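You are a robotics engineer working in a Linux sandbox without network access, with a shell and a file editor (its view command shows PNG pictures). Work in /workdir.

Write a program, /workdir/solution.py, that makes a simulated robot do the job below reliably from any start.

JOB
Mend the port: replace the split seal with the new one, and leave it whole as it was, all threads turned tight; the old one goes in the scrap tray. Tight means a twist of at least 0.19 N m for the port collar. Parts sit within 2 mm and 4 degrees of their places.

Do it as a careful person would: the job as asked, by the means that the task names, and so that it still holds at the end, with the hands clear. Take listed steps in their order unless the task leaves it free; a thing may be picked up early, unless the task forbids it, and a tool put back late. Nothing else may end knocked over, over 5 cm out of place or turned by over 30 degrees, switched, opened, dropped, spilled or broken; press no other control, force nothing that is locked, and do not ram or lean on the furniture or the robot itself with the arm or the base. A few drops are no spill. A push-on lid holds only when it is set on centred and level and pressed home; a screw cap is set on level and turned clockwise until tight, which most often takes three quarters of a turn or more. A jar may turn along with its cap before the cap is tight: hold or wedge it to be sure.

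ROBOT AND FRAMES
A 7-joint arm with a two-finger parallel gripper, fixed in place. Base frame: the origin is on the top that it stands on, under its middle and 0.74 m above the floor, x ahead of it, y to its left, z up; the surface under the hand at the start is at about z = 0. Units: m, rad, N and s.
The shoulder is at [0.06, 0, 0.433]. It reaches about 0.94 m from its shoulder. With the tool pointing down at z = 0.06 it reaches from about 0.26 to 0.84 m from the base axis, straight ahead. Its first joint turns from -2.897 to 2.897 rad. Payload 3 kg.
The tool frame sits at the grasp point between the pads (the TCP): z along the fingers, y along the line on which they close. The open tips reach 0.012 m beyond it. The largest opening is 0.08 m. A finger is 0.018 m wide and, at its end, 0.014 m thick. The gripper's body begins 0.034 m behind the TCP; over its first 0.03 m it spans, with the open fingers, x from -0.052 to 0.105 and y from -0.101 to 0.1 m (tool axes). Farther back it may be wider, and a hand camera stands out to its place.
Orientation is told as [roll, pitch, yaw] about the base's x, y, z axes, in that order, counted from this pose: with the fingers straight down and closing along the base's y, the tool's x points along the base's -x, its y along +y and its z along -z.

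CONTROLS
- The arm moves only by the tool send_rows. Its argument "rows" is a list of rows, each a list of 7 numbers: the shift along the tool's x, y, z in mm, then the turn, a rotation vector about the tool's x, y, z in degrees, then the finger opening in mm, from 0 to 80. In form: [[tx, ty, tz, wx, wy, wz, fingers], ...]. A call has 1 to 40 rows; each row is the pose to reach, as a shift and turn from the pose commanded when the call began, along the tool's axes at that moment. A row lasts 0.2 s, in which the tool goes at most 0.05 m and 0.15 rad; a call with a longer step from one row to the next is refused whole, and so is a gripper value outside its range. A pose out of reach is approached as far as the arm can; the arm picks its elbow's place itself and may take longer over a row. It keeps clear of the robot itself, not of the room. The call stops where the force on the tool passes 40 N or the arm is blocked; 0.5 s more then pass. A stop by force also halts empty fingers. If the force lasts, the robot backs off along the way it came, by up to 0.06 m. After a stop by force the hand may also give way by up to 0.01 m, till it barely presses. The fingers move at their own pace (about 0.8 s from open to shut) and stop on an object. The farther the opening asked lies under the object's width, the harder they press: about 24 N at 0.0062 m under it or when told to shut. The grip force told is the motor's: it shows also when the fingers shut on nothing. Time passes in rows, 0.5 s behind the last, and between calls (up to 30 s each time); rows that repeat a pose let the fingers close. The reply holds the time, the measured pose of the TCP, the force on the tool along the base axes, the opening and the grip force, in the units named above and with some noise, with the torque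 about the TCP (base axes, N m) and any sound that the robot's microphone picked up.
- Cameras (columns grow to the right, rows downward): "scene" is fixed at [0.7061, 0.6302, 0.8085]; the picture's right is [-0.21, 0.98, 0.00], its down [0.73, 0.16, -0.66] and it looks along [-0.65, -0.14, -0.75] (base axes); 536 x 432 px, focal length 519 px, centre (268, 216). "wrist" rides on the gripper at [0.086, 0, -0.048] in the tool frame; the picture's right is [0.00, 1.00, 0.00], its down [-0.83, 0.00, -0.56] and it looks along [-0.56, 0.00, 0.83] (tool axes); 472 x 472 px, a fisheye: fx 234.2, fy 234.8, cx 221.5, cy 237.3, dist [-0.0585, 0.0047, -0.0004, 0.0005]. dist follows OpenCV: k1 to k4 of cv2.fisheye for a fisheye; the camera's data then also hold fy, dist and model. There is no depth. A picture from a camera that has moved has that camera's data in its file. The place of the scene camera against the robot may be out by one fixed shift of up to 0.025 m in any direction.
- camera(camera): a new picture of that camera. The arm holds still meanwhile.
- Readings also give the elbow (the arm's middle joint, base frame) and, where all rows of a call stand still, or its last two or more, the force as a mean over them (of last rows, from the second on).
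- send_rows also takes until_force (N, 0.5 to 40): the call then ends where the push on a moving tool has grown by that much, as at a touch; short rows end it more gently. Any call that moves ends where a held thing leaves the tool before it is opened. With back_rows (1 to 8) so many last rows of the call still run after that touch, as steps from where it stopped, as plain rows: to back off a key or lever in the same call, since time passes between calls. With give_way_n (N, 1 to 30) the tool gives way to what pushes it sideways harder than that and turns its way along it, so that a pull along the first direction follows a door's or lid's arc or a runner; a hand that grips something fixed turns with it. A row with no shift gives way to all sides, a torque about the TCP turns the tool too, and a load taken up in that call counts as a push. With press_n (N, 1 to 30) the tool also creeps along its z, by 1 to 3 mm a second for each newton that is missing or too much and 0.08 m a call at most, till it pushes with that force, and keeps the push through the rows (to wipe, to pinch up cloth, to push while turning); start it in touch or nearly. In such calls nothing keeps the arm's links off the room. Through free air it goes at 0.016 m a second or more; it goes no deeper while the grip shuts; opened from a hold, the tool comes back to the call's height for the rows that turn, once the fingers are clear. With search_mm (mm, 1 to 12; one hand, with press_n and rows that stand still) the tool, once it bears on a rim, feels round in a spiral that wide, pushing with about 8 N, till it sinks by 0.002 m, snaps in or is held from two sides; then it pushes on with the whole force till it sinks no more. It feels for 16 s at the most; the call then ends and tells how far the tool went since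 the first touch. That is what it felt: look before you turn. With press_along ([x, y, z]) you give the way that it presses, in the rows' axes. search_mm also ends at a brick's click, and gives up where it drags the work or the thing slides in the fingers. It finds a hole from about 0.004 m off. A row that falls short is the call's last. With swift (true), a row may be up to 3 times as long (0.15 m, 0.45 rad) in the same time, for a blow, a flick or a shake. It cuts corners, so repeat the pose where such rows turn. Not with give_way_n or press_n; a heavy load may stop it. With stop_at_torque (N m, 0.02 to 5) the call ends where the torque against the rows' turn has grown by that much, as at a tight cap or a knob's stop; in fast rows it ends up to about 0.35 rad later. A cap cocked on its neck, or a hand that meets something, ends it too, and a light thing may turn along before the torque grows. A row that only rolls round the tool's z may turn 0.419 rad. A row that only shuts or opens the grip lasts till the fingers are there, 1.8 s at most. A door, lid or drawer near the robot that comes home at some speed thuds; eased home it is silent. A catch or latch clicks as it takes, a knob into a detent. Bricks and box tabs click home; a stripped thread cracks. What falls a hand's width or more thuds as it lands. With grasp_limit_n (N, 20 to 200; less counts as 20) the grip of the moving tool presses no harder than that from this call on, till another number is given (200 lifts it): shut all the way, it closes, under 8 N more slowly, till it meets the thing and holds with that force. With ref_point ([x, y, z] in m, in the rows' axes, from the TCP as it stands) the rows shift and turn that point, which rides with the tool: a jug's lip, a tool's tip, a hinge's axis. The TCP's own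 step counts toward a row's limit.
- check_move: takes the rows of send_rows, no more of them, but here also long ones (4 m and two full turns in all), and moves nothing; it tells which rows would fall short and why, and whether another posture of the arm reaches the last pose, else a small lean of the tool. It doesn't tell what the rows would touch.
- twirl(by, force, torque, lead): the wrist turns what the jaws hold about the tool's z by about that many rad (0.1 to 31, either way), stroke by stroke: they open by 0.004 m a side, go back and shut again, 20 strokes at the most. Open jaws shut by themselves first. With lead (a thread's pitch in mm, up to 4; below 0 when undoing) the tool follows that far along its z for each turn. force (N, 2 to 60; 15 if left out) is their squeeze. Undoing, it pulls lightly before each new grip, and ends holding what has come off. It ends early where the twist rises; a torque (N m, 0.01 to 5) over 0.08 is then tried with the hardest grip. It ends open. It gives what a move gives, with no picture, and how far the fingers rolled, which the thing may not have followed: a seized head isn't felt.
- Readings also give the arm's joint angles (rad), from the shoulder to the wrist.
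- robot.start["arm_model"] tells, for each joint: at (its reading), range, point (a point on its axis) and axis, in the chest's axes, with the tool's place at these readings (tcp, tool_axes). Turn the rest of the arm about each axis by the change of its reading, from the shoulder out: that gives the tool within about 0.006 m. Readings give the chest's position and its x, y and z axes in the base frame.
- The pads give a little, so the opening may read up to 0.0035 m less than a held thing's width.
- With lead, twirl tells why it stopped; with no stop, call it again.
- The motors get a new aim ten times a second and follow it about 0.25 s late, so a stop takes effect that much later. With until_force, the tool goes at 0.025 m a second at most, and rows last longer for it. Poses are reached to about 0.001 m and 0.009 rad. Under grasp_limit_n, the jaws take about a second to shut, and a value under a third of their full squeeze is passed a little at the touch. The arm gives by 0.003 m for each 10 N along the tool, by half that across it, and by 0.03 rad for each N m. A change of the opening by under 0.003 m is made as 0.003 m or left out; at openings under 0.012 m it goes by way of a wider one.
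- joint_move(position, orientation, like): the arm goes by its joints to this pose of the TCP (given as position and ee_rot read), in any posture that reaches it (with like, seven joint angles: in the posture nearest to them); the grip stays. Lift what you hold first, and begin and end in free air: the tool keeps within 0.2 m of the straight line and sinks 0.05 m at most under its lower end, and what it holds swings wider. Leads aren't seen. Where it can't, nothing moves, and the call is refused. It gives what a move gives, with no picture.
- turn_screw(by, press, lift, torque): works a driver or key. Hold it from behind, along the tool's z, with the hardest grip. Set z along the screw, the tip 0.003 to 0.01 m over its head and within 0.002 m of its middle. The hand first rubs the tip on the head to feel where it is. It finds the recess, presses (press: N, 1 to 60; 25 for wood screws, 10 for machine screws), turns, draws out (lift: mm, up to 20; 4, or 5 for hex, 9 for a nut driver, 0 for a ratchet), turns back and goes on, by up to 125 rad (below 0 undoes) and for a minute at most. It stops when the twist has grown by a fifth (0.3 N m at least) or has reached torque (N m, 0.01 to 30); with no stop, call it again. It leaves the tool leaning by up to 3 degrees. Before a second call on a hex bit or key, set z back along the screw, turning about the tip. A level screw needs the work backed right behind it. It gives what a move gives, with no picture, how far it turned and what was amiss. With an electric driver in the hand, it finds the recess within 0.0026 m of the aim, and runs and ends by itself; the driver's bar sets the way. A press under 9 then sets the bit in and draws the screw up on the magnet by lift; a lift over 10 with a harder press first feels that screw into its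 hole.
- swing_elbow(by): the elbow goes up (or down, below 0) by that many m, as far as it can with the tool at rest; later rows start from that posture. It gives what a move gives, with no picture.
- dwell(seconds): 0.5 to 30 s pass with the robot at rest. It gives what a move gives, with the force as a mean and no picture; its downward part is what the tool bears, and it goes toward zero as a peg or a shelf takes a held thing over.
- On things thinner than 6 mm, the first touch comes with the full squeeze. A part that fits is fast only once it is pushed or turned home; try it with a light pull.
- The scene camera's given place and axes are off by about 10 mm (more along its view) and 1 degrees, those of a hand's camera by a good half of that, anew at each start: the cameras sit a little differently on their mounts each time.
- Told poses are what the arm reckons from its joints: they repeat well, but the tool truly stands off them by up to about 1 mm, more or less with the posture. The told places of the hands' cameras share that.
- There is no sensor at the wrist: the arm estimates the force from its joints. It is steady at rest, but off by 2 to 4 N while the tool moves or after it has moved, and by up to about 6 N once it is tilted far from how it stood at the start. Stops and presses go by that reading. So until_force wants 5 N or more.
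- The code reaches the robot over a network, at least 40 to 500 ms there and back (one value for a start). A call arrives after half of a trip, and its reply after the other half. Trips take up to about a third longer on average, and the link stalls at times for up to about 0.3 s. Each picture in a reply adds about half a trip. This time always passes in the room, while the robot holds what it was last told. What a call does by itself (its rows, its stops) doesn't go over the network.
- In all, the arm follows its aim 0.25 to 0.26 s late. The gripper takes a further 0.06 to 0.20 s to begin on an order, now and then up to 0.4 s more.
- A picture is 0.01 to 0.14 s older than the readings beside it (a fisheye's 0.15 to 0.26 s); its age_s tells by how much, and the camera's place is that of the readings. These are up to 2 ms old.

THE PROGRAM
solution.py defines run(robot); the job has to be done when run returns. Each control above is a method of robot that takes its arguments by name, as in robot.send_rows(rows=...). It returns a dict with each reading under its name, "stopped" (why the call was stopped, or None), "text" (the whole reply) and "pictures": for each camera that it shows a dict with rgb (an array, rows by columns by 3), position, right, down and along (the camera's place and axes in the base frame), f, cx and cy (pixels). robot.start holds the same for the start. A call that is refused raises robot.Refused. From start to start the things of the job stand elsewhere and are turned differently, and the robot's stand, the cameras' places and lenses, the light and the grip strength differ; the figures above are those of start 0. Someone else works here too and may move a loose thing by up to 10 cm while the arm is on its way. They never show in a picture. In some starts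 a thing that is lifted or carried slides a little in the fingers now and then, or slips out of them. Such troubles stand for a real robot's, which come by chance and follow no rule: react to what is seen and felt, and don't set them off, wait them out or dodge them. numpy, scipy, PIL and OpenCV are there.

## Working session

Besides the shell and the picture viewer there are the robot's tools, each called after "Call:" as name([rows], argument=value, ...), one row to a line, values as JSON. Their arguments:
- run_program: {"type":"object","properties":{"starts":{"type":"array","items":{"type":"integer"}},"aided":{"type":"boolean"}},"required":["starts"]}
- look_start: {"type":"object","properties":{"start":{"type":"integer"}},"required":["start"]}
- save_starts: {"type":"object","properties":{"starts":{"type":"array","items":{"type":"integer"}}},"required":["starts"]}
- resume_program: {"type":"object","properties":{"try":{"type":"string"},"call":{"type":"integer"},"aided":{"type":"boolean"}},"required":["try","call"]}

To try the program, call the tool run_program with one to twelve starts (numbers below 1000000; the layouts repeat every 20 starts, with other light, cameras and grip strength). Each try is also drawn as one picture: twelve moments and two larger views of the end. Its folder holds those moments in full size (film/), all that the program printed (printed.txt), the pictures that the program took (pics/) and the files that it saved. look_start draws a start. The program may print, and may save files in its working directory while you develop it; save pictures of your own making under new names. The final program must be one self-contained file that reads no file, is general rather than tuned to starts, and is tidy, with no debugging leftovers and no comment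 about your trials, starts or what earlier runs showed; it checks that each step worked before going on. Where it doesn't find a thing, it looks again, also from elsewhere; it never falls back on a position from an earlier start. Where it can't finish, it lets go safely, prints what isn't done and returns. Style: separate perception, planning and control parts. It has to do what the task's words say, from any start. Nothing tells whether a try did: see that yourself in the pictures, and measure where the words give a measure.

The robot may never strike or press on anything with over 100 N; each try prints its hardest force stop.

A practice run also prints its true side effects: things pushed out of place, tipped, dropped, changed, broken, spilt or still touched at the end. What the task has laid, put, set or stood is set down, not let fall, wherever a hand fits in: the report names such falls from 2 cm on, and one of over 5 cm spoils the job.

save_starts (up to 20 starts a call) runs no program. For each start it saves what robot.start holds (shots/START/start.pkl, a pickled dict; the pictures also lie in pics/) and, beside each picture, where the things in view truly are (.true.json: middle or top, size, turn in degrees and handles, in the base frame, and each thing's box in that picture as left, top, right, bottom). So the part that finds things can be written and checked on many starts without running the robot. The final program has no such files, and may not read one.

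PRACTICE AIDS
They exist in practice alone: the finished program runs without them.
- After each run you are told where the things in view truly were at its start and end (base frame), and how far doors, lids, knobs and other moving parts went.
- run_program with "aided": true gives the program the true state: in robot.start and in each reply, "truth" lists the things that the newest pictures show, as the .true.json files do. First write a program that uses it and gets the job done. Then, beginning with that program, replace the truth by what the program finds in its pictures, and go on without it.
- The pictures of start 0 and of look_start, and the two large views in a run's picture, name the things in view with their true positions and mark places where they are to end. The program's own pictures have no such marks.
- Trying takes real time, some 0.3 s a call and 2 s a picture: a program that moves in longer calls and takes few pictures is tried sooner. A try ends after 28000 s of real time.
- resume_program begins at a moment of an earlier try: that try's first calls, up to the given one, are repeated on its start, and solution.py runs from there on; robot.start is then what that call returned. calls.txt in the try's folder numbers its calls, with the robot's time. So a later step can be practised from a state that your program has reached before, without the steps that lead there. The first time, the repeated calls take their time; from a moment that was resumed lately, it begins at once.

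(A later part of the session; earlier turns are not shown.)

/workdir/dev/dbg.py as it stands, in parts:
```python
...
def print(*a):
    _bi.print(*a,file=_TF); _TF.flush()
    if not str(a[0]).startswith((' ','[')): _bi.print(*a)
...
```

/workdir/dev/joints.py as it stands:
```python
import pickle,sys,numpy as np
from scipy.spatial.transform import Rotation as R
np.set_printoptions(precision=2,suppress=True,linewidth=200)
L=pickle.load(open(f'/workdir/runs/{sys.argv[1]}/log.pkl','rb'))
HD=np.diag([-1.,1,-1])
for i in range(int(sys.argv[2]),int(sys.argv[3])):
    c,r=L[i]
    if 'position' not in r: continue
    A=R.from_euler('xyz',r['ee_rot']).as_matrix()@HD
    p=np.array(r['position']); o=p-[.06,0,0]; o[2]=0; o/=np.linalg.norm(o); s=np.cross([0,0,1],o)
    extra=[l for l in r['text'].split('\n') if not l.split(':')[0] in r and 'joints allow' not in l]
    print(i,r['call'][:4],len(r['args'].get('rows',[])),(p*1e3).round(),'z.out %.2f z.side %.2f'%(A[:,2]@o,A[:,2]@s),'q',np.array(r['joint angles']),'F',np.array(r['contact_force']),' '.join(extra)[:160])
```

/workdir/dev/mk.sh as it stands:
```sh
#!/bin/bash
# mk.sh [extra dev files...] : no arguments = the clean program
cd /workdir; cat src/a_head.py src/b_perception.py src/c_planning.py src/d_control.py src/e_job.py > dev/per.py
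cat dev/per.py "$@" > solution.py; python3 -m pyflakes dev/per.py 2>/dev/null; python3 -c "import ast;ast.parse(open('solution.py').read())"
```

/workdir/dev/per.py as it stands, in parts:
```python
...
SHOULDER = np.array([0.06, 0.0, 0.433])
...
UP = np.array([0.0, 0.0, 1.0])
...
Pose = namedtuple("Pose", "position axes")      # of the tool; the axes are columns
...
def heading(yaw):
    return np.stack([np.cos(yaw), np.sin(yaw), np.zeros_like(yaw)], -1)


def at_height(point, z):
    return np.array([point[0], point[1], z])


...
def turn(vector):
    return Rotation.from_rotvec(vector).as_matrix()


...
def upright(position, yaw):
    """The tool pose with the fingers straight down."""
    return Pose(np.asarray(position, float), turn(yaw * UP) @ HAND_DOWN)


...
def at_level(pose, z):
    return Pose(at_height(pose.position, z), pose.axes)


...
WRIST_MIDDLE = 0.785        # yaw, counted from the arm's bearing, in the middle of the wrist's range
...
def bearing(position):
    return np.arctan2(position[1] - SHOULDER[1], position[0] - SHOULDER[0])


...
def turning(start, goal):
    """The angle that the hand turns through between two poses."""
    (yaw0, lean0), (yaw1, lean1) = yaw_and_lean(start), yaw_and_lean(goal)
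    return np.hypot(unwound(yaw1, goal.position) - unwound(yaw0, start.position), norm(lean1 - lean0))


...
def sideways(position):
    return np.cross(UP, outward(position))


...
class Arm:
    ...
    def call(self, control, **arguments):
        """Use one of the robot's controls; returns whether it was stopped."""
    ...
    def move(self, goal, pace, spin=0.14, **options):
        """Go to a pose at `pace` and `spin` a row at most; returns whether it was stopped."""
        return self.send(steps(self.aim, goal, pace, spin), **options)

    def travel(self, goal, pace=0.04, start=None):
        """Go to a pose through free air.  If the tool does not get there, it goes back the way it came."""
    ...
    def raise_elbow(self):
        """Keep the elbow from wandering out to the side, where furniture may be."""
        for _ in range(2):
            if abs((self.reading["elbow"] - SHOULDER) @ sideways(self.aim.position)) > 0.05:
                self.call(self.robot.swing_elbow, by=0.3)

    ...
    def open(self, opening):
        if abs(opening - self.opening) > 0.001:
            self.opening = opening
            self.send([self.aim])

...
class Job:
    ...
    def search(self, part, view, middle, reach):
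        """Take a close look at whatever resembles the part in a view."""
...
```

Call:
run_program(starts=[20,21,22,23,25,26,27,28,29,31], aided=true)

```text
start 20: the program ran to its end; ended at 622 s after 568 calls; force stops 0; side effects: none; picture: runs/031_start20/film.png
truly, at the start (base frame, m): new seal middle [0.069, 0.367, 0.012], turned -167.0 degrees; port window middle [0.163, 0.573, 0.076], turned 45.0 degrees; silver pressure ring middle [0.163, 0.573, 0.085], turned 45.0 degrees; port collar middle [0.163, 0.573, 0.076], turned 45.0 degrees; split seal middle [0.163, 0.573, 0.068], turned 45.0 degrees; scrap tray top [0.214, 0.469, 0.012], turned 157.0 degrees; scrap tray middle [0.214, 0.469, 0.019], turned 157.0 degrees; teal dive housing middle [0.163, 0.573, 0.039], turned 45.0 degrees; housing repair board middle [0.159, 0.576, 0.008], turned 45.0 degrees
truly, at the end (base frame, m): new seal middle [0.067, 0.588, 0.02], turned -138.0 degrees; port window middle [0.074, 0.606, 0.015], turned 47.0 degrees; silver pressure ring middle [0.087, 0.472, 0.012], turned -75.0 degrees; port collar middle [0.25, 0.661, 0.026], turned 169.0 degrees; split seal middle [0.213, 0.469, 0.016], turned 44.0 degrees; scrap tray top [0.214, 0.469, 0.012], turned 157.0 degrees; teal dive housing middle [0.162, 0.572, 0.039], turned 45.0 degrees; housing repair board middle [0.159, 0.576, 0.008], turned 45.0 degrees; housing port leaflet middle [0.002, 0.816, 0.133], turned 46.0 degrees; scrap tray middle [0.214, 0.469, 0.019], turned 157.0 degrees
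Trying again: the part slipped out of the fingers.
Trying again: there is no room to take the new seal.
Trying again: there is no room to take the new seal.
Trying again: there is no room to take the new seal.
Trying again: there is no room to take the new seal.
Trying again: there is no room to take the new seal.
Trying again: there is no room to take the new seal.
Trying again: there is no room to take the new seal.
Trying again: there is no room to take the new seal.
Trying again: there is no room to take the new seal.
Trying again: there is no room to take the new seal.
Trying again: there is no room to take the new seal.
Trying again: there is no room to take the new seal.
Trying again: there is no room to take the new seal.
Trying again: there is no room to take the new seal.
Trying again: there is no room to take the new seal.
Trying again: there is no room to take the new seal.
Trying again: there is no room to take the new seal.
Trying again: there is no room to take the new seal.
Trying again: there is no room to take the new seal.
Trying again: there is no room to take the new seal.
Trying again: there is no room to take the new seal.
Trying again: there is no room to take the new seal.
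Trying again: there is no room to take the new seal.
Trying again: there is no room to take the new seal.
Trying again: there is no room to take the new seal.
Trying again: there is no room to take the new seal.
Trying again: there is no room to take the new seal.
too many setbacks
setbacks 30

start 21: the program ran to its end; ended at 917 s after 767 calls; force stops 0; side effects: none; picture: runs/031_start21/film.png
truly, at the start (base frame, m): new seal middle [0.365, 0.251, 0.012], turned -165.0 degrees; port window middle [0.52, 0.19, 0.076], turned 0.0 degrees; silver pressure ring middle [0.52, 0.19, 0.085], turned 0.0 degrees; port collar middle [0.52, 0.19, 0.076], turned 0.0 degrees; split seal middle [0.52, 0.19, 0.068], turned 0.0 degrees; scrap tray top [0.72, 0.165, 0.012], turned 0.0 degrees; teal dive housing middle [0.52, 0.19, 0.039], turned 0.0 degrees; housing repair board middle [0.52, 0.195, 0.008], turned 0.0 degrees; scrap tray middle [0.72, 0.165, 0.019], turned 0.0 degrees; housing port leaflet middle [0.605, 0.473, 0.133], turned 2.0 degrees
truly, at the end (base frame, m): port window middle [0.521, 0.19, 0.076], turned -23.0 degrees; silver pressure ring middle [0.521, 0.19, 0.085], turned -65.0 degrees; port collar middle [0.52, 0.19, 0.076], turned 16.0 degrees; split seal middle [0.72, 0.164, 0.016], turned 24.0 degrees; scrap tray top [0.72, 0.165, 0.012], turned 0.0 degrees; scrap tray middle [0.72, 0.165, 0.019], turned 0.0 degrees; teal dive housing middle [0.52, 0.19, 0.039], turned -1.0 degrees; housing repair board middle [0.52, 0.195, 0.008], turned 0.0 degrees; housing port leaflet middle [0.605, 0.473, 0.133], turned 2.0 degrees
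The port is mended.
setbacks 8

start 22: the program ran to its end; ended at 526 s after 415 calls; force stops 0; side effects: port worn seal was dropped, not set down; picture: runs/031_start22/film.png
truly, at the start (base frame, m): new seal middle [0.377, 0.199, 0.004], turned 25.0 degrees; port window middle [0.403, -0.007, 0.076], turned -135.0 degrees; silver pressure ring middle [0.403, -0.007, 0.085], turned -135.0 degrees; port collar middle [0.403, -0.007, 0.076], turned -135.0 degrees; scrap tray top [0.244, -0.131, 0.012], turned -135.0 degrees; teal dive housing middle [0.403, -0.007, 0.039], turned -135.0 degrees; housing repair board middle [0.407, -0.011, 0.008], turned -135.0 degrees
truly, at the end (base frame, m): new seal middle [0.327, 0.218, 0.004], turned 25.0 degrees; port window middle [0.529, 0.03, 0.015], turned 165.0 degrees; silver pressure ring middle [0.441, 0.118, 0.012], turned -165.0 degrees; port collar middle [0.327, -0.107, 0.026], turned -49.0 degrees; split seal middle [0.223, -0.154, 0.027], turned -156.0 degrees; scrap tray top [0.244, -0.131, 0.012], turned -135.0 degrees; scrap tray middle [0.244, -0.131, 0.019], turned -135.0 degrees; teal dive housing middle [0.403, -0.008, 0.039], turned -135.0 degrees; housing repair board middle [0.407, -0.011, 0.008], turned -135.0 degrees; housing port leaflet middle [0.591, -0.195, 0.133], turned -133.0 degrees
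Trying again: there is no room to take the split seal.
Trying again: there is no room to take the split seal.
Trying again: there is no room to take the split seal.
Trying again: there is no room to take the split seal.
Trying again: there is no room to take the split seal.
Trying again: there is no room to take the split seal.
Trying again: there is no room to take the split seal.
Trying again: there is no room to take the split seal.
Trying again: there is no room to take the split seal.
Trying again: there is no room to take the split seal.
Giving up: a step failed again and again.
Not done: put the split seal in the scrap tray; fit the new seal, the window and the pressure ring; screw the collar on tight.
setbacks 13

start 23: the program ran to its end; ended at 995 s after 679 calls; force stops 0; side effects: none; picture: runs/031_start23/film.png
truly, at the start (base frame, m): new seal middle [0.291, 0.237, 0.012], turned 168.0 degrees; port window middle [0.52, 0.19, 0.076], turned 0.0 degrees; silver pressure ring middle [0.52, 0.19, 0.085], turned 0.0 degrees; port collar middle [0.52, 0.19, 0.076], turned 0.0 degrees; scrap tray top [0.72, 0.165, 0.012], turned 0.0 degrees; housing port leaflet middle [0.458, 0.461, 0.133], turned -2.0 degrees
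truly, at the end (base frame, m): port window middle [0.519, 0.19, 0.076], turned 39.0 degrees; silver pressure ring middle [0.52, 0.189, 0.085], turned 18.0 degrees; port collar middle [0.52, 0.19, 0.076], turned 103.0 degrees; split seal middle [0.719, 0.165, 0.016], turned -72.0 degrees; scrap tray top [0.721, 0.165, 0.012], turned 0.0 degrees; scrap tray middle [0.721, 0.165, 0.019], turned 0.0 degrees; teal dive housing middle [0.52, 0.19, 0.039], turned -1.0 degrees; housing repair board middle [0.52, 0.195, 0.008], turned 0.0 degrees; housing port leaflet middle [0.458, 0.461, 0.133], turned -2.0 degrees
Trying again: the fingers did not get hold of the port window.
Trying again: the port window met something on its way down.
The port is mended.
setbacks 6

start 25: the program ran to its end; ended at 577 s after 425 calls; force stops 0; side effects: none; picture: runs/031_start25/film.png
truly, at the start (base frame, m): new seal middle [0.432, 0.191, 0.012], turned -47.0 degrees; port window middle [0.47, 0.29, 0.076], turned 0.0 degrees; silver pressure ring middle [0.47, 0.29, 0.085], turned 0.0 degrees; port collar middle [0.47, 0.29, 0.076], turned 0.0 degrees; scrap tray top [0.67, 0.265, 0.012], turned 0.0 degrees; housing port leaflet middle [0.391, 0.553, 0.133], turned 0.0 degrees; teal dive housing middle [0.47, 0.29, 0.039], turned 0.0 degrees; housing repair board middle [0.47, 0.295, 0.008], turned 0.0 degrees; scrap tray middle [0.67, 0.265, 0.019], turned 0.0 degrees
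truly, at the end (base frame, m): new seal middle [0.595, 0.451, 0.015], turned -113.0 degrees; port window middle [0.357, 0.352, 0.015], turned -59.0 degrees; silver pressure ring middle [0.357, 0.228, 0.012], turned -44.0 degrees; port collar middle [0.591, 0.318, 0.026], turned 134.0 degrees; split seal middle [0.67, 0.266, 0.016], turned -71.0 degrees; scrap tray top [0.67, 0.265, 0.012], turned 0.0 degrees; scrap tray middle [0.67, 0.265, 0.019], turned 0.0 degrees; teal dive housing middle [0.469, 0.29, 0.039], turned 0.0 degrees; housing repair board middle [0.47, 0.295, 0.008], turned 0.0 degrees
Giving up: the new seal is nowhere to be seen.
Not done: fit the new seal, the window and the pressure ring; screw the collar on tight.
setbacks 3

start 26: the program ran to its end; ended at 636 s after 606 calls; force stops 0; side effects: none; picture: runs/031_start26/film.png
truly, at the start (base frame, m): new seal middle [0.321, 0.263, 0.012], turned -12.0 degrees; port window middle [0.52, 0.24, 0.076], turned 0.0 degrees; silver pressure ring middle [0.52, 0.24, 0.085], turned 0.0 degrees; port collar middle [0.52, 0.24, 0.076], turned 0.0 degrees; scrap tray top [0.72, 0.215, 0.012], turned 0.0 degrees; teal dive housing middle [0.52, 0.24, 0.039], turned 0.0 degrees; housing repair board middle [0.52, 0.245, 0.008], turned 0.0 degrees; scrap tray middle [0.72, 0.215, 0.019], turned 0.0 degrees; housing port leaflet middle [0.5, 0.516, 0.133], turned -4.0 degrees
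truly, at the end (base frame, m): new seal middle [0.52, 0.239, 0.068], turned -12.0 degrees; port window middle [0.52, 0.307, 0.015], turned -43.0 degrees; silver pressure ring middle [0.407, 0.303, 0.012], turned -45.0 degrees; port collar middle [0.396, 0.215, 0.026], turned 115.0 degrees; split seal middle [0.72, 0.215, 0.016], turned 113.0 degrees; scrap tray top [0.72, 0.215, 0.012], turned 0.0 degrees; teal dive housing middle [0.519, 0.239, 0.039], turned 0.0 degrees; housing repair board middle [0.52, 0.245, 0.008], turned 0.0 degrees; housing port leaflet middle [0.5, 0.516, 0.133], turned -4.0 degrees; scrap tray middle [0.72, 0.215, 0.019], turned 0.0 degrees
Trying again: the part slipped out of the fingers.
Trying again: the part slipped out of the fingers.
Trying again: there is no room to take the port window.
Trying again: there is no room to take the port window.
Trying again: there is no room to take the port window.
Trying again: there is no room to take the port window.
Trying again: there is no room to take the port window.
Trying again: there is no room to take the port window.
Trying again: there is no room to take the port window.
Trying again: there is no room to take the port window.
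Trying again: there is no room to take the port window.
Trying again: there is no room to take the port window.
Trying again: there is no room to take the port window.
Trying again: there is no room to take the port window.
Trying again: there is no room to take the port window.
Trying again: there is no room to take the port window.
Trying again: there is no room to take the port window.
Trying again: there is no room to take the port window.
Trying again: there is no room to take the port window.
Trying again: there is no room to take the port window.
Trying again: there is no room to take the port window.
Trying again: there is no room to take the port window.
Trying again: there is no room to take the port window.
Trying again: there is no room to take the port window.
Trying again: there is no room to take the port window.
Trying again: there is no room to take the port window.
too many setbacks
setbacks 30

start 27: the program ran to its end; ended at 1511 s after 989 calls; force stops 9, the hardest at 72 N; side effects: none; picture: runs/031_start27/film.png
truly, at the start (base frame, m): new seal middle [0.232, 0.262, 0.011], turned -59.0 degrees; port window middle [0.52, 0.29, 0.076], turned 0.0 degrees; silver pressure ring middle [0.52, 0.29, 0.085], turned 0.0 degrees; port collar middle [0.52, 0.29, 0.076], turned 0.0 degrees; scrap tray top [0.72, 0.265, 0.012], turned 0.0 degrees; teal dive housing middle [0.52, 0.29, 0.039], turned 0.0 degrees; housing port leaflet middle [0.598, 0.542, 0.133], turned 0.0 degrees; housing repair board middle [0.52, 0.295, 0.008], turned 0.0 degrees
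truly, at the end (base frame, m): new seal middle [0.521, 0.29, 0.068], turned -108.0 degrees; port window middle [0.521, 0.29, 0.076], turned 17.0 degrees; silver pressure ring middle [0.521, 0.29, 0.085], turned -60.0 degrees; port collar middle [0.388, 0.299, 0.026], turned -110.0 degrees; split seal middle [0.721, 0.266, 0.016], turned -29.0 degrees; scrap tray top [0.721, 0.265, 0.012], turned 0.0 degrees; teal dive housing middle [0.521, 0.29, 0.039], turned 0.0 degrees; housing repair board middle [0.52, 0.295, 0.008], turned 0.0 degrees; housing port leaflet middle [0.598, 0.542, 0.133], turned 0.0 degrees; scrap tray middle [0.721, 0.265, 0.019], turned 0.0 degrees
Trying again: the part slipped out of the fingers.
Trying again: the pressure ring has slid in the fingers.
Trying again: the part slipped out of the fingers.
Trying again: a pose was out of reach.
Trying again: a pose was out of reach.
Trying again: a pose was out of reach.
Trying again: a pose was out of reach.
Trying again: a pose was out of reach.
Trying again: a pose was out of reach.
Trying again: a pose was out of reach.
Trying again: a pose was out of reach.
Trying again: a pose was out of reach.
Trying again: a pose was out of reach.
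Trying again: a pose was out of reach.
Trying again: the arm was stopped on its way.
Trying again: the arm was stopped on its way.
Trying again: the arm was stopped on its way.
Trying again: the arm was stopped on its way.
Trying again: the arm was stopped on its way.
Trying again: the arm was stopped on its way.
Trying again: the arm was stopped on its way.
Trying again: the arm was stopped on its way.
Trying again: the arm was stopped on its way.
too many setbacks
setbacks 30

start 28: the program ran to its end; ended at 765 s after 624 calls; force stops 0; side effects: none; picture: runs/031_start28/film.png
truly, at the start (base frame, m): new seal middle [0.257, 0.21, 0.012], turned -176.0 degrees; port window middle [0.52, 0.19, 0.076], turned 0.0 degrees; silver pressure ring middle [0.52, 0.19, 0.085], turned 0.0 degrees; port collar middle [0.52, 0.19, 0.076], turned 0.0 degrees; scrap tray top [0.72, 0.165, 0.012], turned 0.0 degrees
truly, at the end (base frame, m): new seal middle [0.52, 0.191, 0.068], turned -102.0 degrees; port window middle [0.529, 0.274, 0.015], turned -25.0 degrees; silver pressure ring middle [0.632, 0.264, 0.012], turned -59.0 degrees; port collar middle [0.393, 0.19, 0.026], turned 121.0 degrees; split seal middle [0.72, 0.165, 0.016], turned -37.0 degrees; scrap tray top [0.72, 0.165, 0.012], turned 0.0 degrees; teal dive housing middle [0.52, 0.19, 0.039], turned 0.0 degrees; housing port leaflet middle [0.536, 0.456, 0.133], turned 2.0 degrees; housing repair board middle [0.52, 0.195, 0.008], turned 0.0 degrees; scrap tray middle [0.72, 0.165, 0.019], turned 0.0 degrees
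Trying again: there is no room to take the port window.
Trying again: there is no room to take the port window.
Trying again: there is no room to take the port window.
Trying again: there is no room to take the port window.
Trying again: there is no room to take the port window.
Trying again: there is no room to take the port window.
Trying again: there is no room to take the port window.
Trying again: there is no room to take the port window.
Trying again: there is no room to take the port window.
Trying again: there is no room to take the port window.
Trying again: there is no room to take the port window.
Trying again: there is no room to take the port window.
Trying again: there is no room to take the port window.
Trying again: there is no room to take the port window.
Trying again: there is no room to take the port window.
Trying again: there is no room to take the port window.
Trying again: there is no room to take the port window.
Trying again: there is no room to take the port window.
Trying again: there is no room to take the port window.
Trying again: there is no room to take the port window.
Trying again: there is no room to take the port window.
Trying again: there is no room to take the port window.
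Trying again: there is no room to take the port window.
Trying again: there is no room to take the port window.
too many setbacks
setbacks 30

start 29: the program ran to its end; ended at 1071 s after 733 calls; force stops 0; side effects: none; picture: runs/031_start29/film.png
truly, at the start (base frame, m): new seal middle [0.015, -0.253, 0.01], turned -35.0 degrees; port window middle [0.14, -0.42, 0.076], turned -90.0 degrees; silver pressure ring middle [0.14, -0.42, 0.085], turned -90.0 degrees; port collar middle [0.14, -0.42, 0.076], turned -90.0 degrees; scrap tray top [0.115, -0.62, 0.012], turned -90.0 degrees
truly, at the end (base frame, m): new seal middle [0.14, -0.42, 0.068], turned 95.0 degrees; port window middle [0.139, -0.42, 0.077], turned -135.0 degrees; silver pressure ring middle [0.277, -0.436, 0.01], turned 98.0 degrees; port collar middle [0.14, -0.295, 0.026], turned 42.0 degrees; split seal middle [0.115, -0.62, 0.016], turned -28.0 degrees; scrap tray top [0.115, -0.62, 0.012], turned -90.0 degrees; housing port leaflet middle [0.393, -0.366, 0.133], turned -91.0 degrees; teal dive housing middle [0.14, -0.42, 0.039], turned -90.0 degrees; housing repair board middle [0.145, -0.42, 0.008], turned -90.0 degrees; scrap tray middle [0.115, -0.62, 0.019], turned -90.0 degrees
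Trying again: there is no room to take the pressure ring.
Trying again: there is no room to take the pressure ring.
Trying again: there is no room to take the pressure ring.
Trying again: there is no room to take the pressure ring.
Trying again: there is no room to take the pressure ring.
Trying again: there is no room to take the pressure ring.
Trying again: there is no room to take the pressure ring.
Trying again: there is no room to take the pressure ring.
Trying again: there is no room to take the pressure ring.
Trying again: there is no room to take the pressure ring.
Trying again: there is no room to take the pressure ring.
Trying again: there is no room to take the pressure ring.
Trying again: there is no room to take the pressure ring.
Trying again: there is no room to take the pressure ring.
Trying again: there is no room to take the pressure ring.
Trying again: there is no room to take the pressure ring.
Trying again: there is no room to take the pressure ring.
Trying again: there is no room to take the pressure ring.
Trying again: there is no room to take the pressure ring.
Trying again: there is no room to take the pressure ring.
Trying again: there is no room to take the pressure ring.
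Trying again: there is no room to take the pressure ring.
Trying again: there is no room to take the pressure ring.
Trying again: there is no room to take the pressure ring.
Trying again: there is no room to take the pressure ring.
Trying again: there is no room to take the pressure ring.
Trying again: there is no room to take the pressure ring.
too many setbacks
setbacks 30

start 31: the program ran to its end; ended at 365 s after 283 calls; force stops 0; side effects: none; picture: runs/031_start31/film.png
truly, at the start (base frame, m): new seal middle [0.022, 0.354, 0.012], turned 18.0 degrees; port window middle [0.163, 0.573, 0.076], turned 45.0 degrees; silver pressure ring middle [0.163, 0.573, 0.085], turned 45.0 degrees; port collar middle [0.163, 0.573, 0.076], turned 45.0 degrees; scrap tray top [0.322, 0.697, 0.012], turned 45.0 degrees; teal dive housing middle [0.163, 0.573, 0.039], turned 45.0 degrees; housing port leaflet middle [-0.024, 0.745, 0.133], turned 43.0 degrees; housing repair board middle [0.159, 0.576, 0.008], turned 45.0 degrees
truly, at the end (base frame, m): new seal middle [0.022, 0.354, 0.012], turned 18.0 degrees; port window middle [0.162, 0.573, 0.076], turned 45.0 degrees; silver pressure ring middle [0.162, 0.574, 0.085], turned 45.0 degrees; port collar middle [0.129, 0.444, 0.034], turned 59.0 degrees; split seal middle [0.162, 0.573, 0.068], turned 45.0 degrees; scrap tray top [0.322, 0.697, 0.012], turned 45.0 degrees; teal dive housing middle [0.162, 0.573, 0.039], turned 45.0 degrees; housing repair board middle [0.159, 0.576, 0.008], turned 45.0 degrees; housing port leaflet middle [-0.024, 0.745, 0.133], turned 43.0 degrees; scrap tray middle [0.322, 0.697, 0.019], turned 45.0 degrees
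Trying again: a pose was out of reach.
Trying again: a pose was out of reach.
Trying again: a pose was out of reach.
Trying again: a pose was out of reach.
Trying again: a pose was out of reach.
Trying again: a pose was out of reach.
Trying again: a pose was out of reach.
Trying again: a pose was out of reach.
Trying again: a pose was out of reach.
Giving up: a step failed again and again.
The hand could not withdraw: a pose was out of reach.
Not done: take the port apart; put the split seal in the scrap tray; fit the new seal, the window and the pressure ring; screw the collar on tight.
setbacks 11
```

```bash
cd /workdir
for s in 31 27; do echo == $s; awk '/DROP port collar/{f=1} f' runs/031_start$s/trace.txt | grep -E "DROP|plan_|  find|Trying|!" | cut -c1-150 | head -24; done
```

```text
== 31
  DROP port collar from [ 89.6 504.  146.3]
    [c120 p18] plan_grasp port collar -> [ 68.  487.   29.1] y-2.89 l42 | T [ 72. 488.  26.] t180
  [c128 p18] plan_set_aside  -> [127.1 446.3  41. ] y2.62 l35 
  DROP port collar from [ 58.1 484.5  77. ]
    [c146 p20] plan_grasp port collar -> [ 58.4 484.4  29.1] y-2.85 l42 | T [ 62. 485.  26.] t180
  [c154 p20] plan_set_aside  -> [126.8 446.5  41. ] y2.62 l35 
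Trying again: a pose was out of reach.
Trying again: a pose was out of reach.
Trying again: a pose was out of reach.
Trying again: a pose was out of reach.
    [c213 p22] plan_grasp port collar -> [123.2 446.1  36.5] y2.46 l51 | T [129. 444.  34.] t90
Trying again: a pose was out of reach.
    [c230 p24] plan_grasp port collar -> [124.3 445.6  36.6] y2.48 l51 | T [129. 444.  34.] t90
Trying again: a pose was out of reach.
    [c245 p26] plan_grasp port collar -> [122.5 446.5  36.6] y2.43 l51 | T [129. 444.  34.] t90
Trying again: a pose was out of reach.
    [c258 p28] plan_grasp port collar -> [124.1 445.8  36.5] y2.48 l51 | T [129. 444.  34.] t90
Trying again: a pose was out of reach.
    [c273 p30] plan_grasp port collar -> [123.9 445.8  36.3] y2.47 l51 | T [129. 444.  34.] t90
Trying again: a pose was out of reach.
== 27
  DROP port collar from [522.8 290.2 149.1]
    [c673 p102] plan_grasp port collar -> [640.8 373.4  33.5] y1.61 l14 | T [640. 375.  26.] t180
  [c679 p102] plan_set_aside  -> [391.4 304.3  42.5] y2.88 l56 
      ! 684 None ['heard: thud'] [391.7 304.7  73.3]
  DROP port collar from [391.4 304.3  95.6]
    [c701 p104] plan_grasp port collar -> [386.7 305.   38.4] y2.88 l56 | T [388. 304.  34.] t90
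  [c709 p104] plan_set_aside  -> [624.7 303.8  35.5] y-2.62 l28 
    [c737 p106] plan_grasp port collar -> [624.7 303.7  31.5] y-2.49 l28 | T [622. 302.  26.] t180
  [c743 p106] plan_set_aside  -> [393.1 316.3  38.9] y2.88 l56 
    [c765 p108] plan_grasp port collar -> [398.6 320.7  36.2] y-0.21 l31 | T [397. 322.  33.] t90
  [c774 p108] plan_set_aside  -> [396.1 291.   40.9] y-0.52 l28 
      ! 777 stopped in row 2: the held thing left the tool; the commanded pose is now the measured one [] [404.6 315.2  76.9]
Trying again: the part slipped out of the fingers.
    [c791 p110] plan_grasp port collar -> [402.  310.2  37.9] y-0.21 l7 | T [399. 310.  33.] t90
  [c797 p110] plan_set_aside  -> [395.9 291.1  42.2] y-0.52 l28 
    [c868 p121] plan_grasp port collar -> [413.4 281.   36.6] y2.67 l20 | T [412. 282.  34.] t90
  [c877 p121] plan_set_aside  -> [395.4 291.4  36.9] y2.62 l49 
Trying again: a pose was out of reach.
Trying again: a pose was out of reach.
Trying again: a pose was out of reach.
Trying again: a pose was out of reach.
Trying again: a pose was out of reach.
Trying again: a pose was out of reach.
Trying again: a pose was out of reach.
```

```bash
cd /workdir; cat > dev/lands.py <<'E'
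import sys,glob,re
for d in sorted(glob.glob('runs/'+sys.argv[1])):
    L=open(d+'/trace.txt').read().split('\n')
    for i,l in enumerate(L):
        if 'DROP' in l or 'left the tool' in l:
            nxt=next((m for m in L[i:] if re.search(r'\] find ',m)),'')
            print(d[5:],l.strip()[:55] if 'DROP' in l else 'REAL '+l[-24:],'=>',nxt.strip()[:120])
E
python3 dev/lands.py '031_*'
```

```text
031_start20 DROP port window from [ 97.3 556.7 110.3] => [c188 p27] find port window -> [ 73.2 605.5  15.5] t0.0 | T [ 73. 606.  15.] t180
031_start20 REAL e [] [145.4 567.1 119.8] => [c223 p34] find split seal -> [157.4 569.2  70.9] t11.1 | T [158. 570.  71.] t11
031_start20 DROP new seal from [ 74.2 596.8 121. ] => [c330 p51] find new seal -> [ 66.8 586.9  19.9] t27.8 | T [ 67. 588.  20.] t27
031_start21 DROP port collar from [395.6 165.3  88.1] => [c135 p18] find port collar -> [396.5 166.   25.5] t0.0 | T [396. 166.  26.] t0
031_start21 DROP split seal from [567.  207.7 120. ] => [c231 p33] find split seal -> [534.2 195.2  66.7] t37.5 | T [534. 195.  66.] t36
031_start21 DROP split seal from [707.3 175.   71.1] => [c254 p36] find split seal -> [722.2 166.3  16. ] t0.0 | T [722. 166.  16.] t0
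031_start21 DROP new seal from [509.2 178.2  94.8] => [c323 p48] find new seal -> [522.2 189.4  68. ] t0.0 | T [522. 189.  70.] t7
031_start21 DROP new seal from [391.6 249.8 100.3] => [c387 p60] find new seal -> [473.7 286.1  12. ] t0.0 | T [473. 286.  12.] t0
031_start21 DROP pressure ring from [633.9 253.3  96.5] => [c520 p81] find pressure ring -> [634.7 253.9  12. ] t0.0 | T [634. 254.  12.] t0
031_start21 DROP pressure ring from [589.3 265.9 136.5] => [c542 p84] find pressure ring -> [632.6 252.9  12. ] t0.0 | T [632. 253.  12.] t0
031_start21 DROP port collar from [396.1 166.1 122.7] => [c601 p92] find port collar -> [394.8 164.2  25.5] t0.0 | T [395. 164.  26.] t0
031_start22 DROP port collar from [ 328.2 -108.1   67.3] => [c126 p20] find port collar -> [ 327.6 -108.5   25.5] t0.0 | T [ 327. -108.   26.] t0
031_start22 DROP split seal from [ 334.2 -158.6  120. ] => [c257 p45] find split seal -> [ 349.6 -143.2   25.8] t49.4 | T [ 349. -142.   25.] t48
031_start22 DROP split seal from [ 259.5 -146.7  119.9] => [c285 p50] find split seal -> [ 222.7 -154.9   26.3] t40.4 | T [ 223. -154.   27.] t38
031_start23 DROP port collar from [394.9 188.7  67.3] => [c140 p19] find port collar -> [392.6 187.6  25.5] t0.0 | T [393. 188.  26.] t0
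031_start23 DROP pressure ring from [548.3 207.2 113.7] => [c174 p24] find pressure ring -> [590.9 265.7  12. ] t0.0 | T [591. 267.  12.] t0
031_start23 DROP port window from [419.2 263.8 128. ] => [c348 p53] find port window -> [392.1 186.3  33.9] t9.3 | T [367. 255.  15.] t0
031_start23 DROP port window from [409.6 260.9 128. ] => [c408 p60] find port window -> [354.4 244.   15.5] t0.0 | T [354. 245.  15.] t0
031_start25 DROP port collar from [392.8 293.8 150.4] => [c123 p18] find port collar -> [362.5 284.2  25.7] t179.5 | T [363. 285.  26.] t180
031_start25 DROP port collar from [350.5 290.  156.5] => [c151 p20] find port collar -> [346.  294.4  25.6] t179.1 | T [347. 295.  26.] t180
031_start25 DROP new seal from [452.4 284.6 121. ] => [c423 p65] find new seal -> EXC Unfinished('the new seal is nowhere to be seen') | T [595. 451.  15.] t39
031_start26 DROP port collar from [395.3 214.9 108.8] => [c132 p19] find port collar -> [395.7 215.   25.5] t0.0 | T [396. 215.  26.] t0
031_start26 REAL e [] [632.6 314.5 111.1] => [c188 p27] find port window -> [624.  312.9  15.5] t0.0 | T [624. 313.  15.] t0
031_start26 DROP split seal from [612.2 262.4 120. ] => [c223 p34] find split seal -> [616.5 269.   12. ] t0.0 | T [617. 269.  12.] t0
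031_start26 DROP split seal from [690.2 212.6 119.8] => [c251 p39] find split seal -> [645.6 243.   12. ] t0.0 | T [646. 243.  12.] t180
031_start26 REAL e [] [308.7 250.  120.9] => [c313 p50] find new seal -> [321.1 266.   12. ] t0.0 | T [321. 266.  12.] t0
031_start26 DROP port window from [521.6 281.6 128.3] => [c397 p63] find port window -> [519.5 307.4  15.5] t0.0 | T [520. 307.  15.] t0
031_start27 REAL e [] [529.6 274.5  95.1] => [c309 p47] find new seal -> [523.1 287.3  70.7] t8.2 | T [522. 287.  71.] t8
031_start27 DROP new seal from [622.2 197.3 121. ] => [c357 p55] find new seal -> [621.3 210.9  12. ] t0.0 | T [621. 210.  12.] t0
031_start27 DROP new seal from [520.5 272.9  95.4] => [c379 p58] find new seal -> [521.  288.3  68. ] t0.0 | T [520. 288.  71.] t4
031_start27 DROP port window from [421.6 215.4 106. ] => [c476 p74] find port window -> [422.2 215.8  15.5] t0.0 | T [421. 215.  15.] t0
031_start27 DROP pressure ring from [633.9 365.  136.5] => [c534 p82] find pressure ring -> [635.7 366.1  12. ] t0.0 | T [635. 366.  12.] t0
031_start27 DROP pressure ring from [590.  364.8 136.5] => [c598 p91] find pressure ring -> [618.1 356.   12. ] t0.0 | T [617. 356.  12.] t0
031_start27 DROP port collar from [522.8 290.2 149.1] => [c673 p102] find port collar -> [640.7 375.3  25.7] t179.1 | T [640. 375.  26.] t180
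031_start27 DROP port collar from [391.4 304.3  95.6] => [c701 p104] find port collar -> [390.9 303.9  35.5] t96.4 | T [388. 304.  34.] t90
031_start27 REAL e [] [404.6 315.2  76.9] => [c791 p110] find port collar -> [401.6 310.3  34. ] t83.4 | T [399. 310.  33.] t90
031_start28 DROP port collar from [393.8 189.9  67.3] => [c126 p20] find port collar -> [391.9 189.9  25.5] t0.0 | T [393. 190.  26.] t0
031_start28 DROP split seal from [707.4 152.9  70.5] => [c222 p35] find split seal -> [717.  153.5  16. ] t0.0 | T [718. 154.  16.] t0
031_start28 DROP split seal from [708.6 167.9 100.6] => [c245 p38] find split seal -> [716.9 153.7  16. ] t0.0 | T [718. 154.  16.] t0
031_start28 DROP new seal from [526.6 205.1  95.3] => [c314 p50] find new seal -> [518.2 192.   68. ] t0.0 | T [519. 192.  70.] t6
031_start28 DROP new seal from [600.  153.  100.7] => [c337 p54] find new seal -> [586.3 132.2  12. ] t0.0 | T [588. 132.  12.] t180
031_start28 DROP port window from [519.9 211.6 127.9] => [c415 p67] find port window -> [527.3 274.2  15.5] t0.0 | T [529. 274.  15.] t180
031_start29 DROP split seal from [ 125.7 -631.3   46.4] => [c233 p33] find split seal -> [ 117.1 -619.5   16. ] t0.0 | T [ 118. -620.   16.] t0
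031_start29 DROP new seal from [ 213.3 -302.5  100.3] => [c326 p48] find new seal -> [ 213.3 -318.7   12. ] t0.0 | T [ 215. -319.   12.] t0
031_start29 DROP pressure ring from [ 138.2 -419.4  136.4] => [c445 p66] find pressure ring -> [ 275.7 -435.3   10.7] t13.8 | T [ 277. -436.   10.] t19
031_start31 DROP port collar from [ 89.6 504.  146.3] => [c120 p18] find port collar -> [ 71.3 487.8  25.4] t179.5 | T [ 72. 488.  26.] t180
031_start31 DROP port collar from [ 58.1 484.5  77. ] => [c146 p20] find port collar -> [ 61.7 485.3  25.4] t179.1 | T [ 62. 485.  26.] t180
```

```bash
cd /workdir; python3 dev/joints.py 031_start31 120 176 | grep -v swin | cut -c1-150; python3 dev/joints.py 031_start31 213 222 | cut -c1-150; echo;  python3 dev/joints.py 031_start27 868 893 | cut -c1-150; grep -n "!" runs/031_start27/trace.txt | cut -c1-220 | tail -5
```

```text
121 send 6 [ 44. 482.  84.] z.out 0.14 z.side -0.66 q [ 1.93  0.64 -0.17  2.24 -1.24  0.68 -0.44] F [ 1.7  2.3 -0.8] 
124 send 1 [ 43. 481.  57.] z.out 0.14 z.side -0.66 q [ 1.95  0.72 -0.18  2.2  -1.25  0.65 -0.4 ] F [1.7 1.7 1. ] 
125 send 2 [ 50. 482.  50.] z.out 0.15 z.side -0.66 q [ 1.94  0.74 -0.19  2.19 -1.27  0.64 -0.39] F [-0.3  1.  -0.5] 
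126 send 14 [ 68. 486.  29.] z.out 0.17 z.side -0.65 q [ 1.92  0.81 -0.21  2.14 -1.31  0.61 -0.36] F [ 0.4  0.1 -0.5] 
127 send 2 [ 68. 487.  30.] z.out 0.16 z.side -0.65 q [ 1.92  0.81 -0.21  2.14 -1.31  0.6  -0.37] F [1.3 0.2 0. ] 
128 send 3 [ 58. 484.  40.] z.out 0.15 z.side -0.65 q [ 1.92  0.77 -0.19  2.17 -1.29  0.62 -0.39] F [ 2.   0.7 -3.6] 
131 send 2 [ 58. 484.  78.] z.out 0.15 z.side -0.65 q [ 1.91  0.66 -0.18  2.23 -1.26  0.65 -0.45] F [ 1.4  1.6 -1.8] 
132 send 1 [ 58. 484.  77.] z.out 0.15 z.side -0.65 q [ 1.91  0.66 -0.18  2.23 -1.26  0.65 -0.45] F [ 1.5  1.6 -1.7] 
133 send 3 [ 58. 485.  97.] z.out 0.15 z.side -0.65 q [ 1.91  0.6  -0.17  2.26 -1.24  0.67 -0.48] F [0.7 1.7 0. ] 
136 send 1 [ 58. 484. 109.] z.out 0.15 z.side -0.65 q [ 1.93  0.57 -0.2   2.28 -1.22  0.67 -0.51] F [ 1.7  2.6 -1.3] 
139 send 6 [-21. 464. 110.] z.out 0.00 z.side -0.00 q [ 1.35  0.52  0.3   2.41 -0.58  0.27 -1.23] F [ 0.5  1.5 -0.3] 
141 dwel 0 [-22. 463. 110.] z.out 0.00 z.side -0.00 q [ 1.6   0.49  0.1   2.44 -0.24  0.22 -1.49] F [1.7 1.1 0. ] 
143 send 2 [ 62. 486. 110.] z.out -0.00 z.side 0.00 q [ 1.42  0.51  0.11  2.39 -0.22  0.25 -1.68] F [0.1 1.6 0.2] 
144 send 1 [ 61. 486.  83.] z.out 0.00 z.side -0.00 q [ 1.44  0.59  0.08  2.36 -0.24  0.2  -1.66] F [1.7 1.8 0.3] 
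145 dwel 0 [ 61. 486.  84.] z.out 0.00 z.side -0.00 q [ 1.44  0.59  0.08  2.36 -0.24  0.2  -1.66] F [1.7 1.9 0.4] 
147 send 6 [ 34. 478.  84.] z.out 0.15 z.side -0.66 q [ 1.92  0.63 -0.13  2.25 -1.27  0.69 -0.43] F [ 0.3  2.9 -0.6] 
150 send 1 [ 33. 477.  57.] z.out 0.15 z.side -0.66 q [ 1.92  0.71 -0.13  2.21 -1.31  0.68 -0.38] F [ 0.3  0.1 -1. ] 
151 send 2 [ 41. 480.  50.] z.out 0.16 z.side -0.65 q [ 1.91  0.73 -0.14  2.19 -1.32  0.66 -0.37] F [-2.4  0.9 -0.2] 
152 send 14 [ 59. 484.  29.] z.out 0.18 z.side -0.65 q [ 1.91  0.8  -0.18  2.15 -1.36  0.62 -0.35] F [ 1.   2.  -1.1] 
153 send 2 [ 58. 484.  29.] z.out 0.18 z.side -0.64 q [ 1.9   0.8  -0.18  2.15 -1.36  0.62 -0.36] F [ 1.   0.5 -0.8] 
154 send 4 [ 49. 482.  40.] z.out 0.17 z.side -0.64 q [ 1.91  0.76 -0.16  2.17 -1.34  0.64 -0.37] F [ 3.1  1.8 -3. ] 
157 send 2 [ 49. 481.  77.] z.out 0.16 z.side -0.65 q [ 1.9   0.65 -0.15  2.24 -1.3   0.66 -0.43] F [ 0.2  2.4 -3. ] 
160 send 11 [127. 446.  78.] z.out 0.21 z.side 0.54 q [ 0.73  0.95  0.28  2.01 -2.19 -0.48  0.53] F [-0.2  0.3 -2.4] 
163 send 1 [127. 446.  72.] z.out 0.21 z.side 0.53 q [ 0.82  0.94  0.17  2.04 -2.03 -0.53  0.39] F [ 0.3  0.1 -0.2] 
164 send 21 [127. 447.  41.] z.out 0.21 z.side 0.53 q [ 0.79  1.03  0.2   1.98 -2.03 -0.49  0.35] F [-0.3 -0.2  0.9] 
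165 send 1 [127. 447.  41.] z.out 0.21 z.side 0.53 q [ 0.79  1.03  0.2   1.98 -2.03 -0.49  0.35] F [-0.4  0.4 -0.2] 
166 send 7 [141. 439.  65.] z.out 0.20 z.side 0.54 q [ 0.76  0.97  0.21  2.   -2.12 -0.51  0.43] F [ 0.9  0.5 -1.5] 
167 send 1 [146. 436.  72.] z.out 0.19 z.side 0.54 q [ 0.76  0.94  0.2   2.02 -2.12 -0.53  0.43] F [-0.4  0.4 -1.1] 
170 send 1 [146. 435. 110.] z.out 0.19 z.side 0.54 q [ 0.74  0.84  0.23  2.06 -2.19 -0.55  0.54] F [ 1.6  1.4 -1. ] 
173 send 5 [ 58. 487. 110.] z.out 0.03 z.side 0.05 q [ 1.64  0.81 -0.15  1.75 -2.85 -0.58  1.82] F [ 1.5  0.  -0.4] 
174 send 6 [146. 435. 110.] z.out 0.19 z.side 0.54 q [ 0.61  0.89  0.4   2.01 -2.46 -0.48  0.77] F [ 0.7  0.3 -0.5] 
175 send 3 [146. 435. 130.] z.out 0.19 z.side 0.54 q [ 0.61  0.83  0.4   2.04 -2.45 -0.51  0.79] F [ 0.8 -0.9 -3.8] 
214 swin 0 [127. 445. 102.] z.out 0.00 z.side 0.00 q [ 1.72  0.81 -0.44  1.92 -2.52 -0.56  1.38] F [0.3 0.1 0.2] 
215 swin 0 [127. 445. 102.] z.out 0.00 z.side 0.00 q [ 1.72  0.81 -0.44  1.92 -2.52 -0.56  1.38] F [0.2 0.2 0.1] 
216 swin 0 [127. 445. 102.] z.out 0.00 z.side 0.00 q [ 1.72  0.81 -0.44  1.92 -2.52 -0.56  1.38] F [0.3 0.1 0.1] 
217 swin 0 [127. 445. 102.] z.out 0.00 z.side 0.00 q [ 1.72  0.81 -0.44  1.92 -2.52 -0.56  1.38] F [0.2 0.1 0.2] 
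218 send 7 [120. 446. 101.] z.out -0.03 z.side -0.18 q [ 1.87  0.85 -0.44  1.84 -2.85 -0.57  1.87] F [ 0.9  1.1 -0.5] 
219 send 2 [127. 445. 102.] z.out 0.00 z.side -0.01 q [ 1.66  0.79 -0.34  1.89 -2.68 -0.54  1.52] F [1.7 0.2 0.4] 
220 send 3 [128. 445. 122.] z.out 0.00 z.side -0.01 q [ 1.71  0.75 -0.41  1.92 -2.63 -0.57  1.49] F [ 1.8  1.  -2. ] 
221 send 4 [ 41. 444. 121.] z.out 0.00 z.side -0.01 q [ 1.9   0.74 -0.41  1.94 -2.63 -0.56  1.14] F [1.2 1.2 0. ] 

869 send 22 [417. 269. 103.] z.out 0.13 z.side 0.31 q [-0.38  0.75  0.68  2.48 -0.94  0.12 -1.44] F [ 1.9 -0.1  1.3] 
870 send 1 [417. 268. 102.] z.out 0.12 z.side 0.32 q [-0.42  0.78  0.7   2.47 -0.98  0.15 -1.55] F [ 1.7  0.5 -1.2] 
871 swin 0 [417. 268. 102.] z.out 0.13 z.side 0.33 q [ 0.26  0.52  0.39  2.46  1.05  0.17 -3.11] F [ 0.9 -1.5 -0.4] 
872 swin 0 [417. 268. 102.] z.out 0.12 z.side 0.32 q [ 0.26  0.52  0.39  2.46  1.05  0.17 -3.11] F [ 0.9 -1.7 -0.4] 
873 send 1 [416. 268.  72.] z.out 0.12 z.side 0.32 q [ 0.24  0.63  0.42  2.4   1.11  0.11 -3.21] F [-0.7 -0.8  0.9] 
874 send 2 [416. 272.  63.] z.out 0.14 z.side 0.33 q [ 0.21  0.67  0.45  2.38  1.14  0.08 -3.25] F [ 0.8 -0.5  0.9] 
875 send 15 [413. 281.  36.] z.out 0.14 z.side 0.32 q [ 0.21  0.77  0.47  2.31  1.21  0.03 -3.34] F [ 1.2 -0.6 -0.9] 
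876 send 2 [413. 281.  36.] z.out 0.13 z.side 0.32 q [ 0.23  0.77  0.45  2.31  1.2   0.04 -3.31] F [ 0.6 -1.6 -0.6] 
877 send 3 [414. 276.  51.] z.out 0.13 z.side 0.32 q [ 0.24  0.71  0.43  2.35  1.17  0.07 -3.28] F [ 1.8 -0.6 -1.1] 
878 swin 0 [414. 276.  50.] z.out 0.13 z.side 0.32 q [ 0.36  0.68  0.33  2.33  1.29  0.14 -3.35] F [-0.5 -0.4  0.4] 
879 swin 0 [414. 276.  51.] z.out 0.13 z.side 0.32 q [ 0.63  0.65  0.07  2.31  1.47  0.28 -3.43] F [ 0.7 -0.2 -1.5] 
880 send 1 [414. 276.  72.] z.out 0.13 z.side 0.32 q [ 0.64  0.58  0.06  2.36  1.4   0.29 -3.35] F [ 0.9 -0.8 -1.5] 
881 send 9 [396. 291.  73.] z.out 0.25 z.side -0.71 q [ 1.64  1.16 -0.45  1.9   2.38 -0.58 -3.64] F [ 1.5 -0.6  1.9] 
882 swin 0 [396. 291.  73.] z.out 0.25 z.side -0.71 q [ 1.64  1.16 -0.45  1.9   2.37 -0.58 -3.64] F [ 1.5 -0.5  1.9] 
883 swin 0 [396. 291.  73.] z.out 0.25 z.side -0.71 q [ 1.64  1.16 -0.45  1.9   2.37 -0.58 -3.64] F [ 1.5 -0.6  1.9] 
884 send 1 [396. 291.  69.] z.out 0.25 z.side -0.71 q [ 1.63  1.17 -0.45  1.89  2.37 -0.58 -3.63] F [ 0.6 -0.8  2.5] 
885 send 22 [396. 292.  37.] z.out 0.25 z.side -0.71 q [ 1.62  1.26 -0.43  1.82  2.39 -0.57 -3.61] F [-0.7 -0.7  1.6] 
886 send 1 [396. 292.  37.] z.out 0.25 z.side -0.71 q [ 1.62  1.26 -0.43  1.82  2.39 -0.57 -3.61] F [-0.6 -0.9  1.3] 
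887 send 7 [384. 295.  48.] z.out 0.23 z.side -0.72 q [ 1.66  1.23 -0.44  1.84  2.43 -0.58 -3.64] F [-0.5  1.   2.4] 
888 send 1 [378. 299.  54.] z.out 0.23 z.side -0.72 q [ 1.68  1.21 -0.44  1.86  2.43 -0.58 -3.63] F [ 0.1 -1.   1.9] 
889 send 1 [378. 299.  54.] z.out 0.23 z.side -0.71 q [ 1.67  1.21 -0.44  1.86  2.42 -0.58 -3.63] F [-0.2 -0.6  1.3] 
890 send 3 [378. 298.  74.] z.out 0.23 z.side -0.71 q [ 1.68  1.15 -0.45  1.92  2.4  -0.58 -3.63] F [-0.3  0.2  0.9] 
891 swin 0 [378. 298.  74.] z.out 0.23 z.side -0.71 q [ 1.68  1.15 -0.45  1.92  2.4  -0.58 -3.63] F [-0.5  0.4  1. ] 
892 swin 0 [378. 298.  74.] z.out 0.23 z.side -0.71 q [ 1.68  1.15 -0.45  1.92  2.4  -0.58 -3.63] F [-0.5  0.4  1.1] 
479:      ! 967 stopped in row 4: the force on the tool passed its limit at 56 N (the readings are from after the stop); the commanded pose is now the measured one [] [381.5 297.7  22.4]
484:      ! 972 stopped in row 3: the force on the tool passed its limit at 46 N (the readings are from after the stop); the commanded pose is now the measured one [] [383.  295.8  22.4]
489:      ! 977 stopped in row 4: the force on the tool passed its limit at 56 N (the readings are from after the stop); the commanded pose is now the measured one [] [386.2 294.7  22.4]
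494:      ! 982 stopped in row 4: the force on the tool passed its limit at 70 N (the readings are from after the stop); the commanded pose is now the measured one [] [387.1 293.8  22.7]
499:      ! 987 stopped in row 4: the force on the tool passed its limit at 48 N (the readings are from after the stop); the commanded pose is now the measured one [] [387.7 293.   22.4]
```

```bash
cd /workdir; cat > dev/lean.py <<'E'

def _lean_run(self):
    arm=self.arm; b0=bearing(arm.aim.position)
    k=int(self.arm.robot.start['pictures']['wrist']['rgb'].sum())%1000
    arm.travel(at_level(arm.aim,0.3))
    b=0.5
    for r in (0.27,0.33,0.39,0.45,0.53,0.62,0.70):
        up=upright(at_height(SHOULDER+r*heading(b),0.09),b+WRIST_MIDDLE)
        arm.move(at_level(up,0.2),0.045); arm.move(up,0.045); arm.raise_elbow()
        print('r',r,'q',np.round(arm.reading['joint angles'],2).tolist())
        for deg in (14,28,49):
            out=[]
            for az in range(0,181,30):   # 0 = fingers inward
                d=-heading(b+np.radians(az))
                g=Pose(up.position,turn(np.radians(deg)*np.cross(d,-UP)*-1)@up.axes)
                arm.move(g,0.04); e=turning(g,arm.pose); q=arm.reading['joint angles']; el=(arm.reading['elbow']-SHOULDER)@sideways(up.position)
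                arm.aim=arm.pose if e>0.03 else arm.aim
                arm.move(up,0.04); e2=turning(up,arm.pose); q2=arm.reading['joint angles']; el2=(arm.reading['elbow']-SHOULDER)@sideways(up.position)
                out.append('%d:%s q5%+.1f q6%+.1f el%+.0f>%+.1f,%+.0f%s'%(az,'ok' if e<0.03 else 'X%.0f'%np.degrees(e),q[4],q[5],el*100,q2[4],el2*100,'' if e2<0.03 else 'XX'))
                arm.aim=arm.pose; arm.move(up,0.04); arm.raise_elbow()
                if abs(arm.reading['joint angles'][4])>1.5:
                    arm.move(at_level(up,0.25),0.04)
                    arm.call(arm.robot.joint_move,position=at_height(up.position,0.25).tolist(),orientation=[0,0,b+WRIST_MIDDLE],like=[b,0.3,0,2.4,0,0.3,-0.785]); arm.aim=arm.pose; arm.move(up,0.04); out[-1]+='R'
            print(' ',deg,' | '.join(out))
Job.run=_lean_run
E
dev/mk.sh dev/dbg.py dev/lean.py
```

```text
(no output)
```

Call:
run_program(starts=[16], aided=true)

```text
start 16: the program ran to its end; ended at 20 s after 13 calls; force stops 0; side effects: none; picture: runs/032_start16/film.png
truly, at the start (base frame, m): new seal middle [0.295, -0.361, 0.012], turned -108.0 degrees; port window middle [0.29, -0.52, 0.076], turned -90.0 degrees; silver pressure ring middle [0.29, -0.52, 0.085], turned -90.0 degrees; port collar middle [0.29, -0.52, 0.076], turned -90.0 degrees; scrap tray top [0.265, -0.72, 0.012], turned -90.0 degrees; teal dive housing middle [0.29, -0.52, 0.039], turned -90.0 degrees; housing repair board middle [0.295, -0.52, 0.008], turned -90.0 degrees; scrap tray middle [0.265, -0.72, 0.019], turned -90.0 degrees
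truly, at the end (base frame, m): new seal middle [0.295, -0.361, 0.012], turned -108.0 degrees; port window middle [0.29, -0.52, 0.076], turned -90.0 degrees; port collar middle [0.29, -0.52, 0.076], turned -90.0 degrees; scrap tray top [0.265, -0.72, 0.012], turned -90.0 degrees
r 0.27 q [0.16, 0.44, 0.03, 2.7, -1.96, 0.02, 0.86]
setbacks 0
```

```bash
cd /workdir; cat runs/032_start16/trace.txt | cut -c1-260
```

```text
r 0.27 q [0.16, 0.44, 0.03, 2.7, -1.96, 0.02, 0.86]
[c12 p0] get_free  -> True 
["refused"])
Refused: it found no way there; nothing moved

The above exception was the direct cause of the following exception:

Traceback (most recent call last):
  File "solution.py", line 1533, in run
    try: _run(_Rob(robot))
         ~~~~^^^^^^^^^^^^^
  File "solution.py", line 1467, in run
    job.run()
    ~~~~~~~^^
  File "solution.py", line 1559, in _lean_run
    arm.call(arm.robot.joint_move,position=at_height(up.position,0.25).tolist(),orientation=[0,0,b+WRIST_MIDDLE],like=[b,0.3,0,2.4,0,0.3,-0.785]); arm.aim=arm.pose; arm.move(up,0.04); out[-1]+='R'
    ~~~~~~~~^^^^^^^^^^^^^^^^^^^^^^^^^^^^^^^^^^^^^^^^^^^^^^^^^^^^^^^^^^^^^^^^^^^^^^^^^^^^^^^^^^^^^^^^^^^^^^^^^^^^^^^^^^^^^^^^^^^^^^^^^^^^^^^^^^^^^
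  File "solution.py", line 903, in call
    raise Setback(f"a move was refused ({refusal})") from refusal
<run_path>.Setback: a move was refused (it found no way there; nothing moved)

setbacks 0
```

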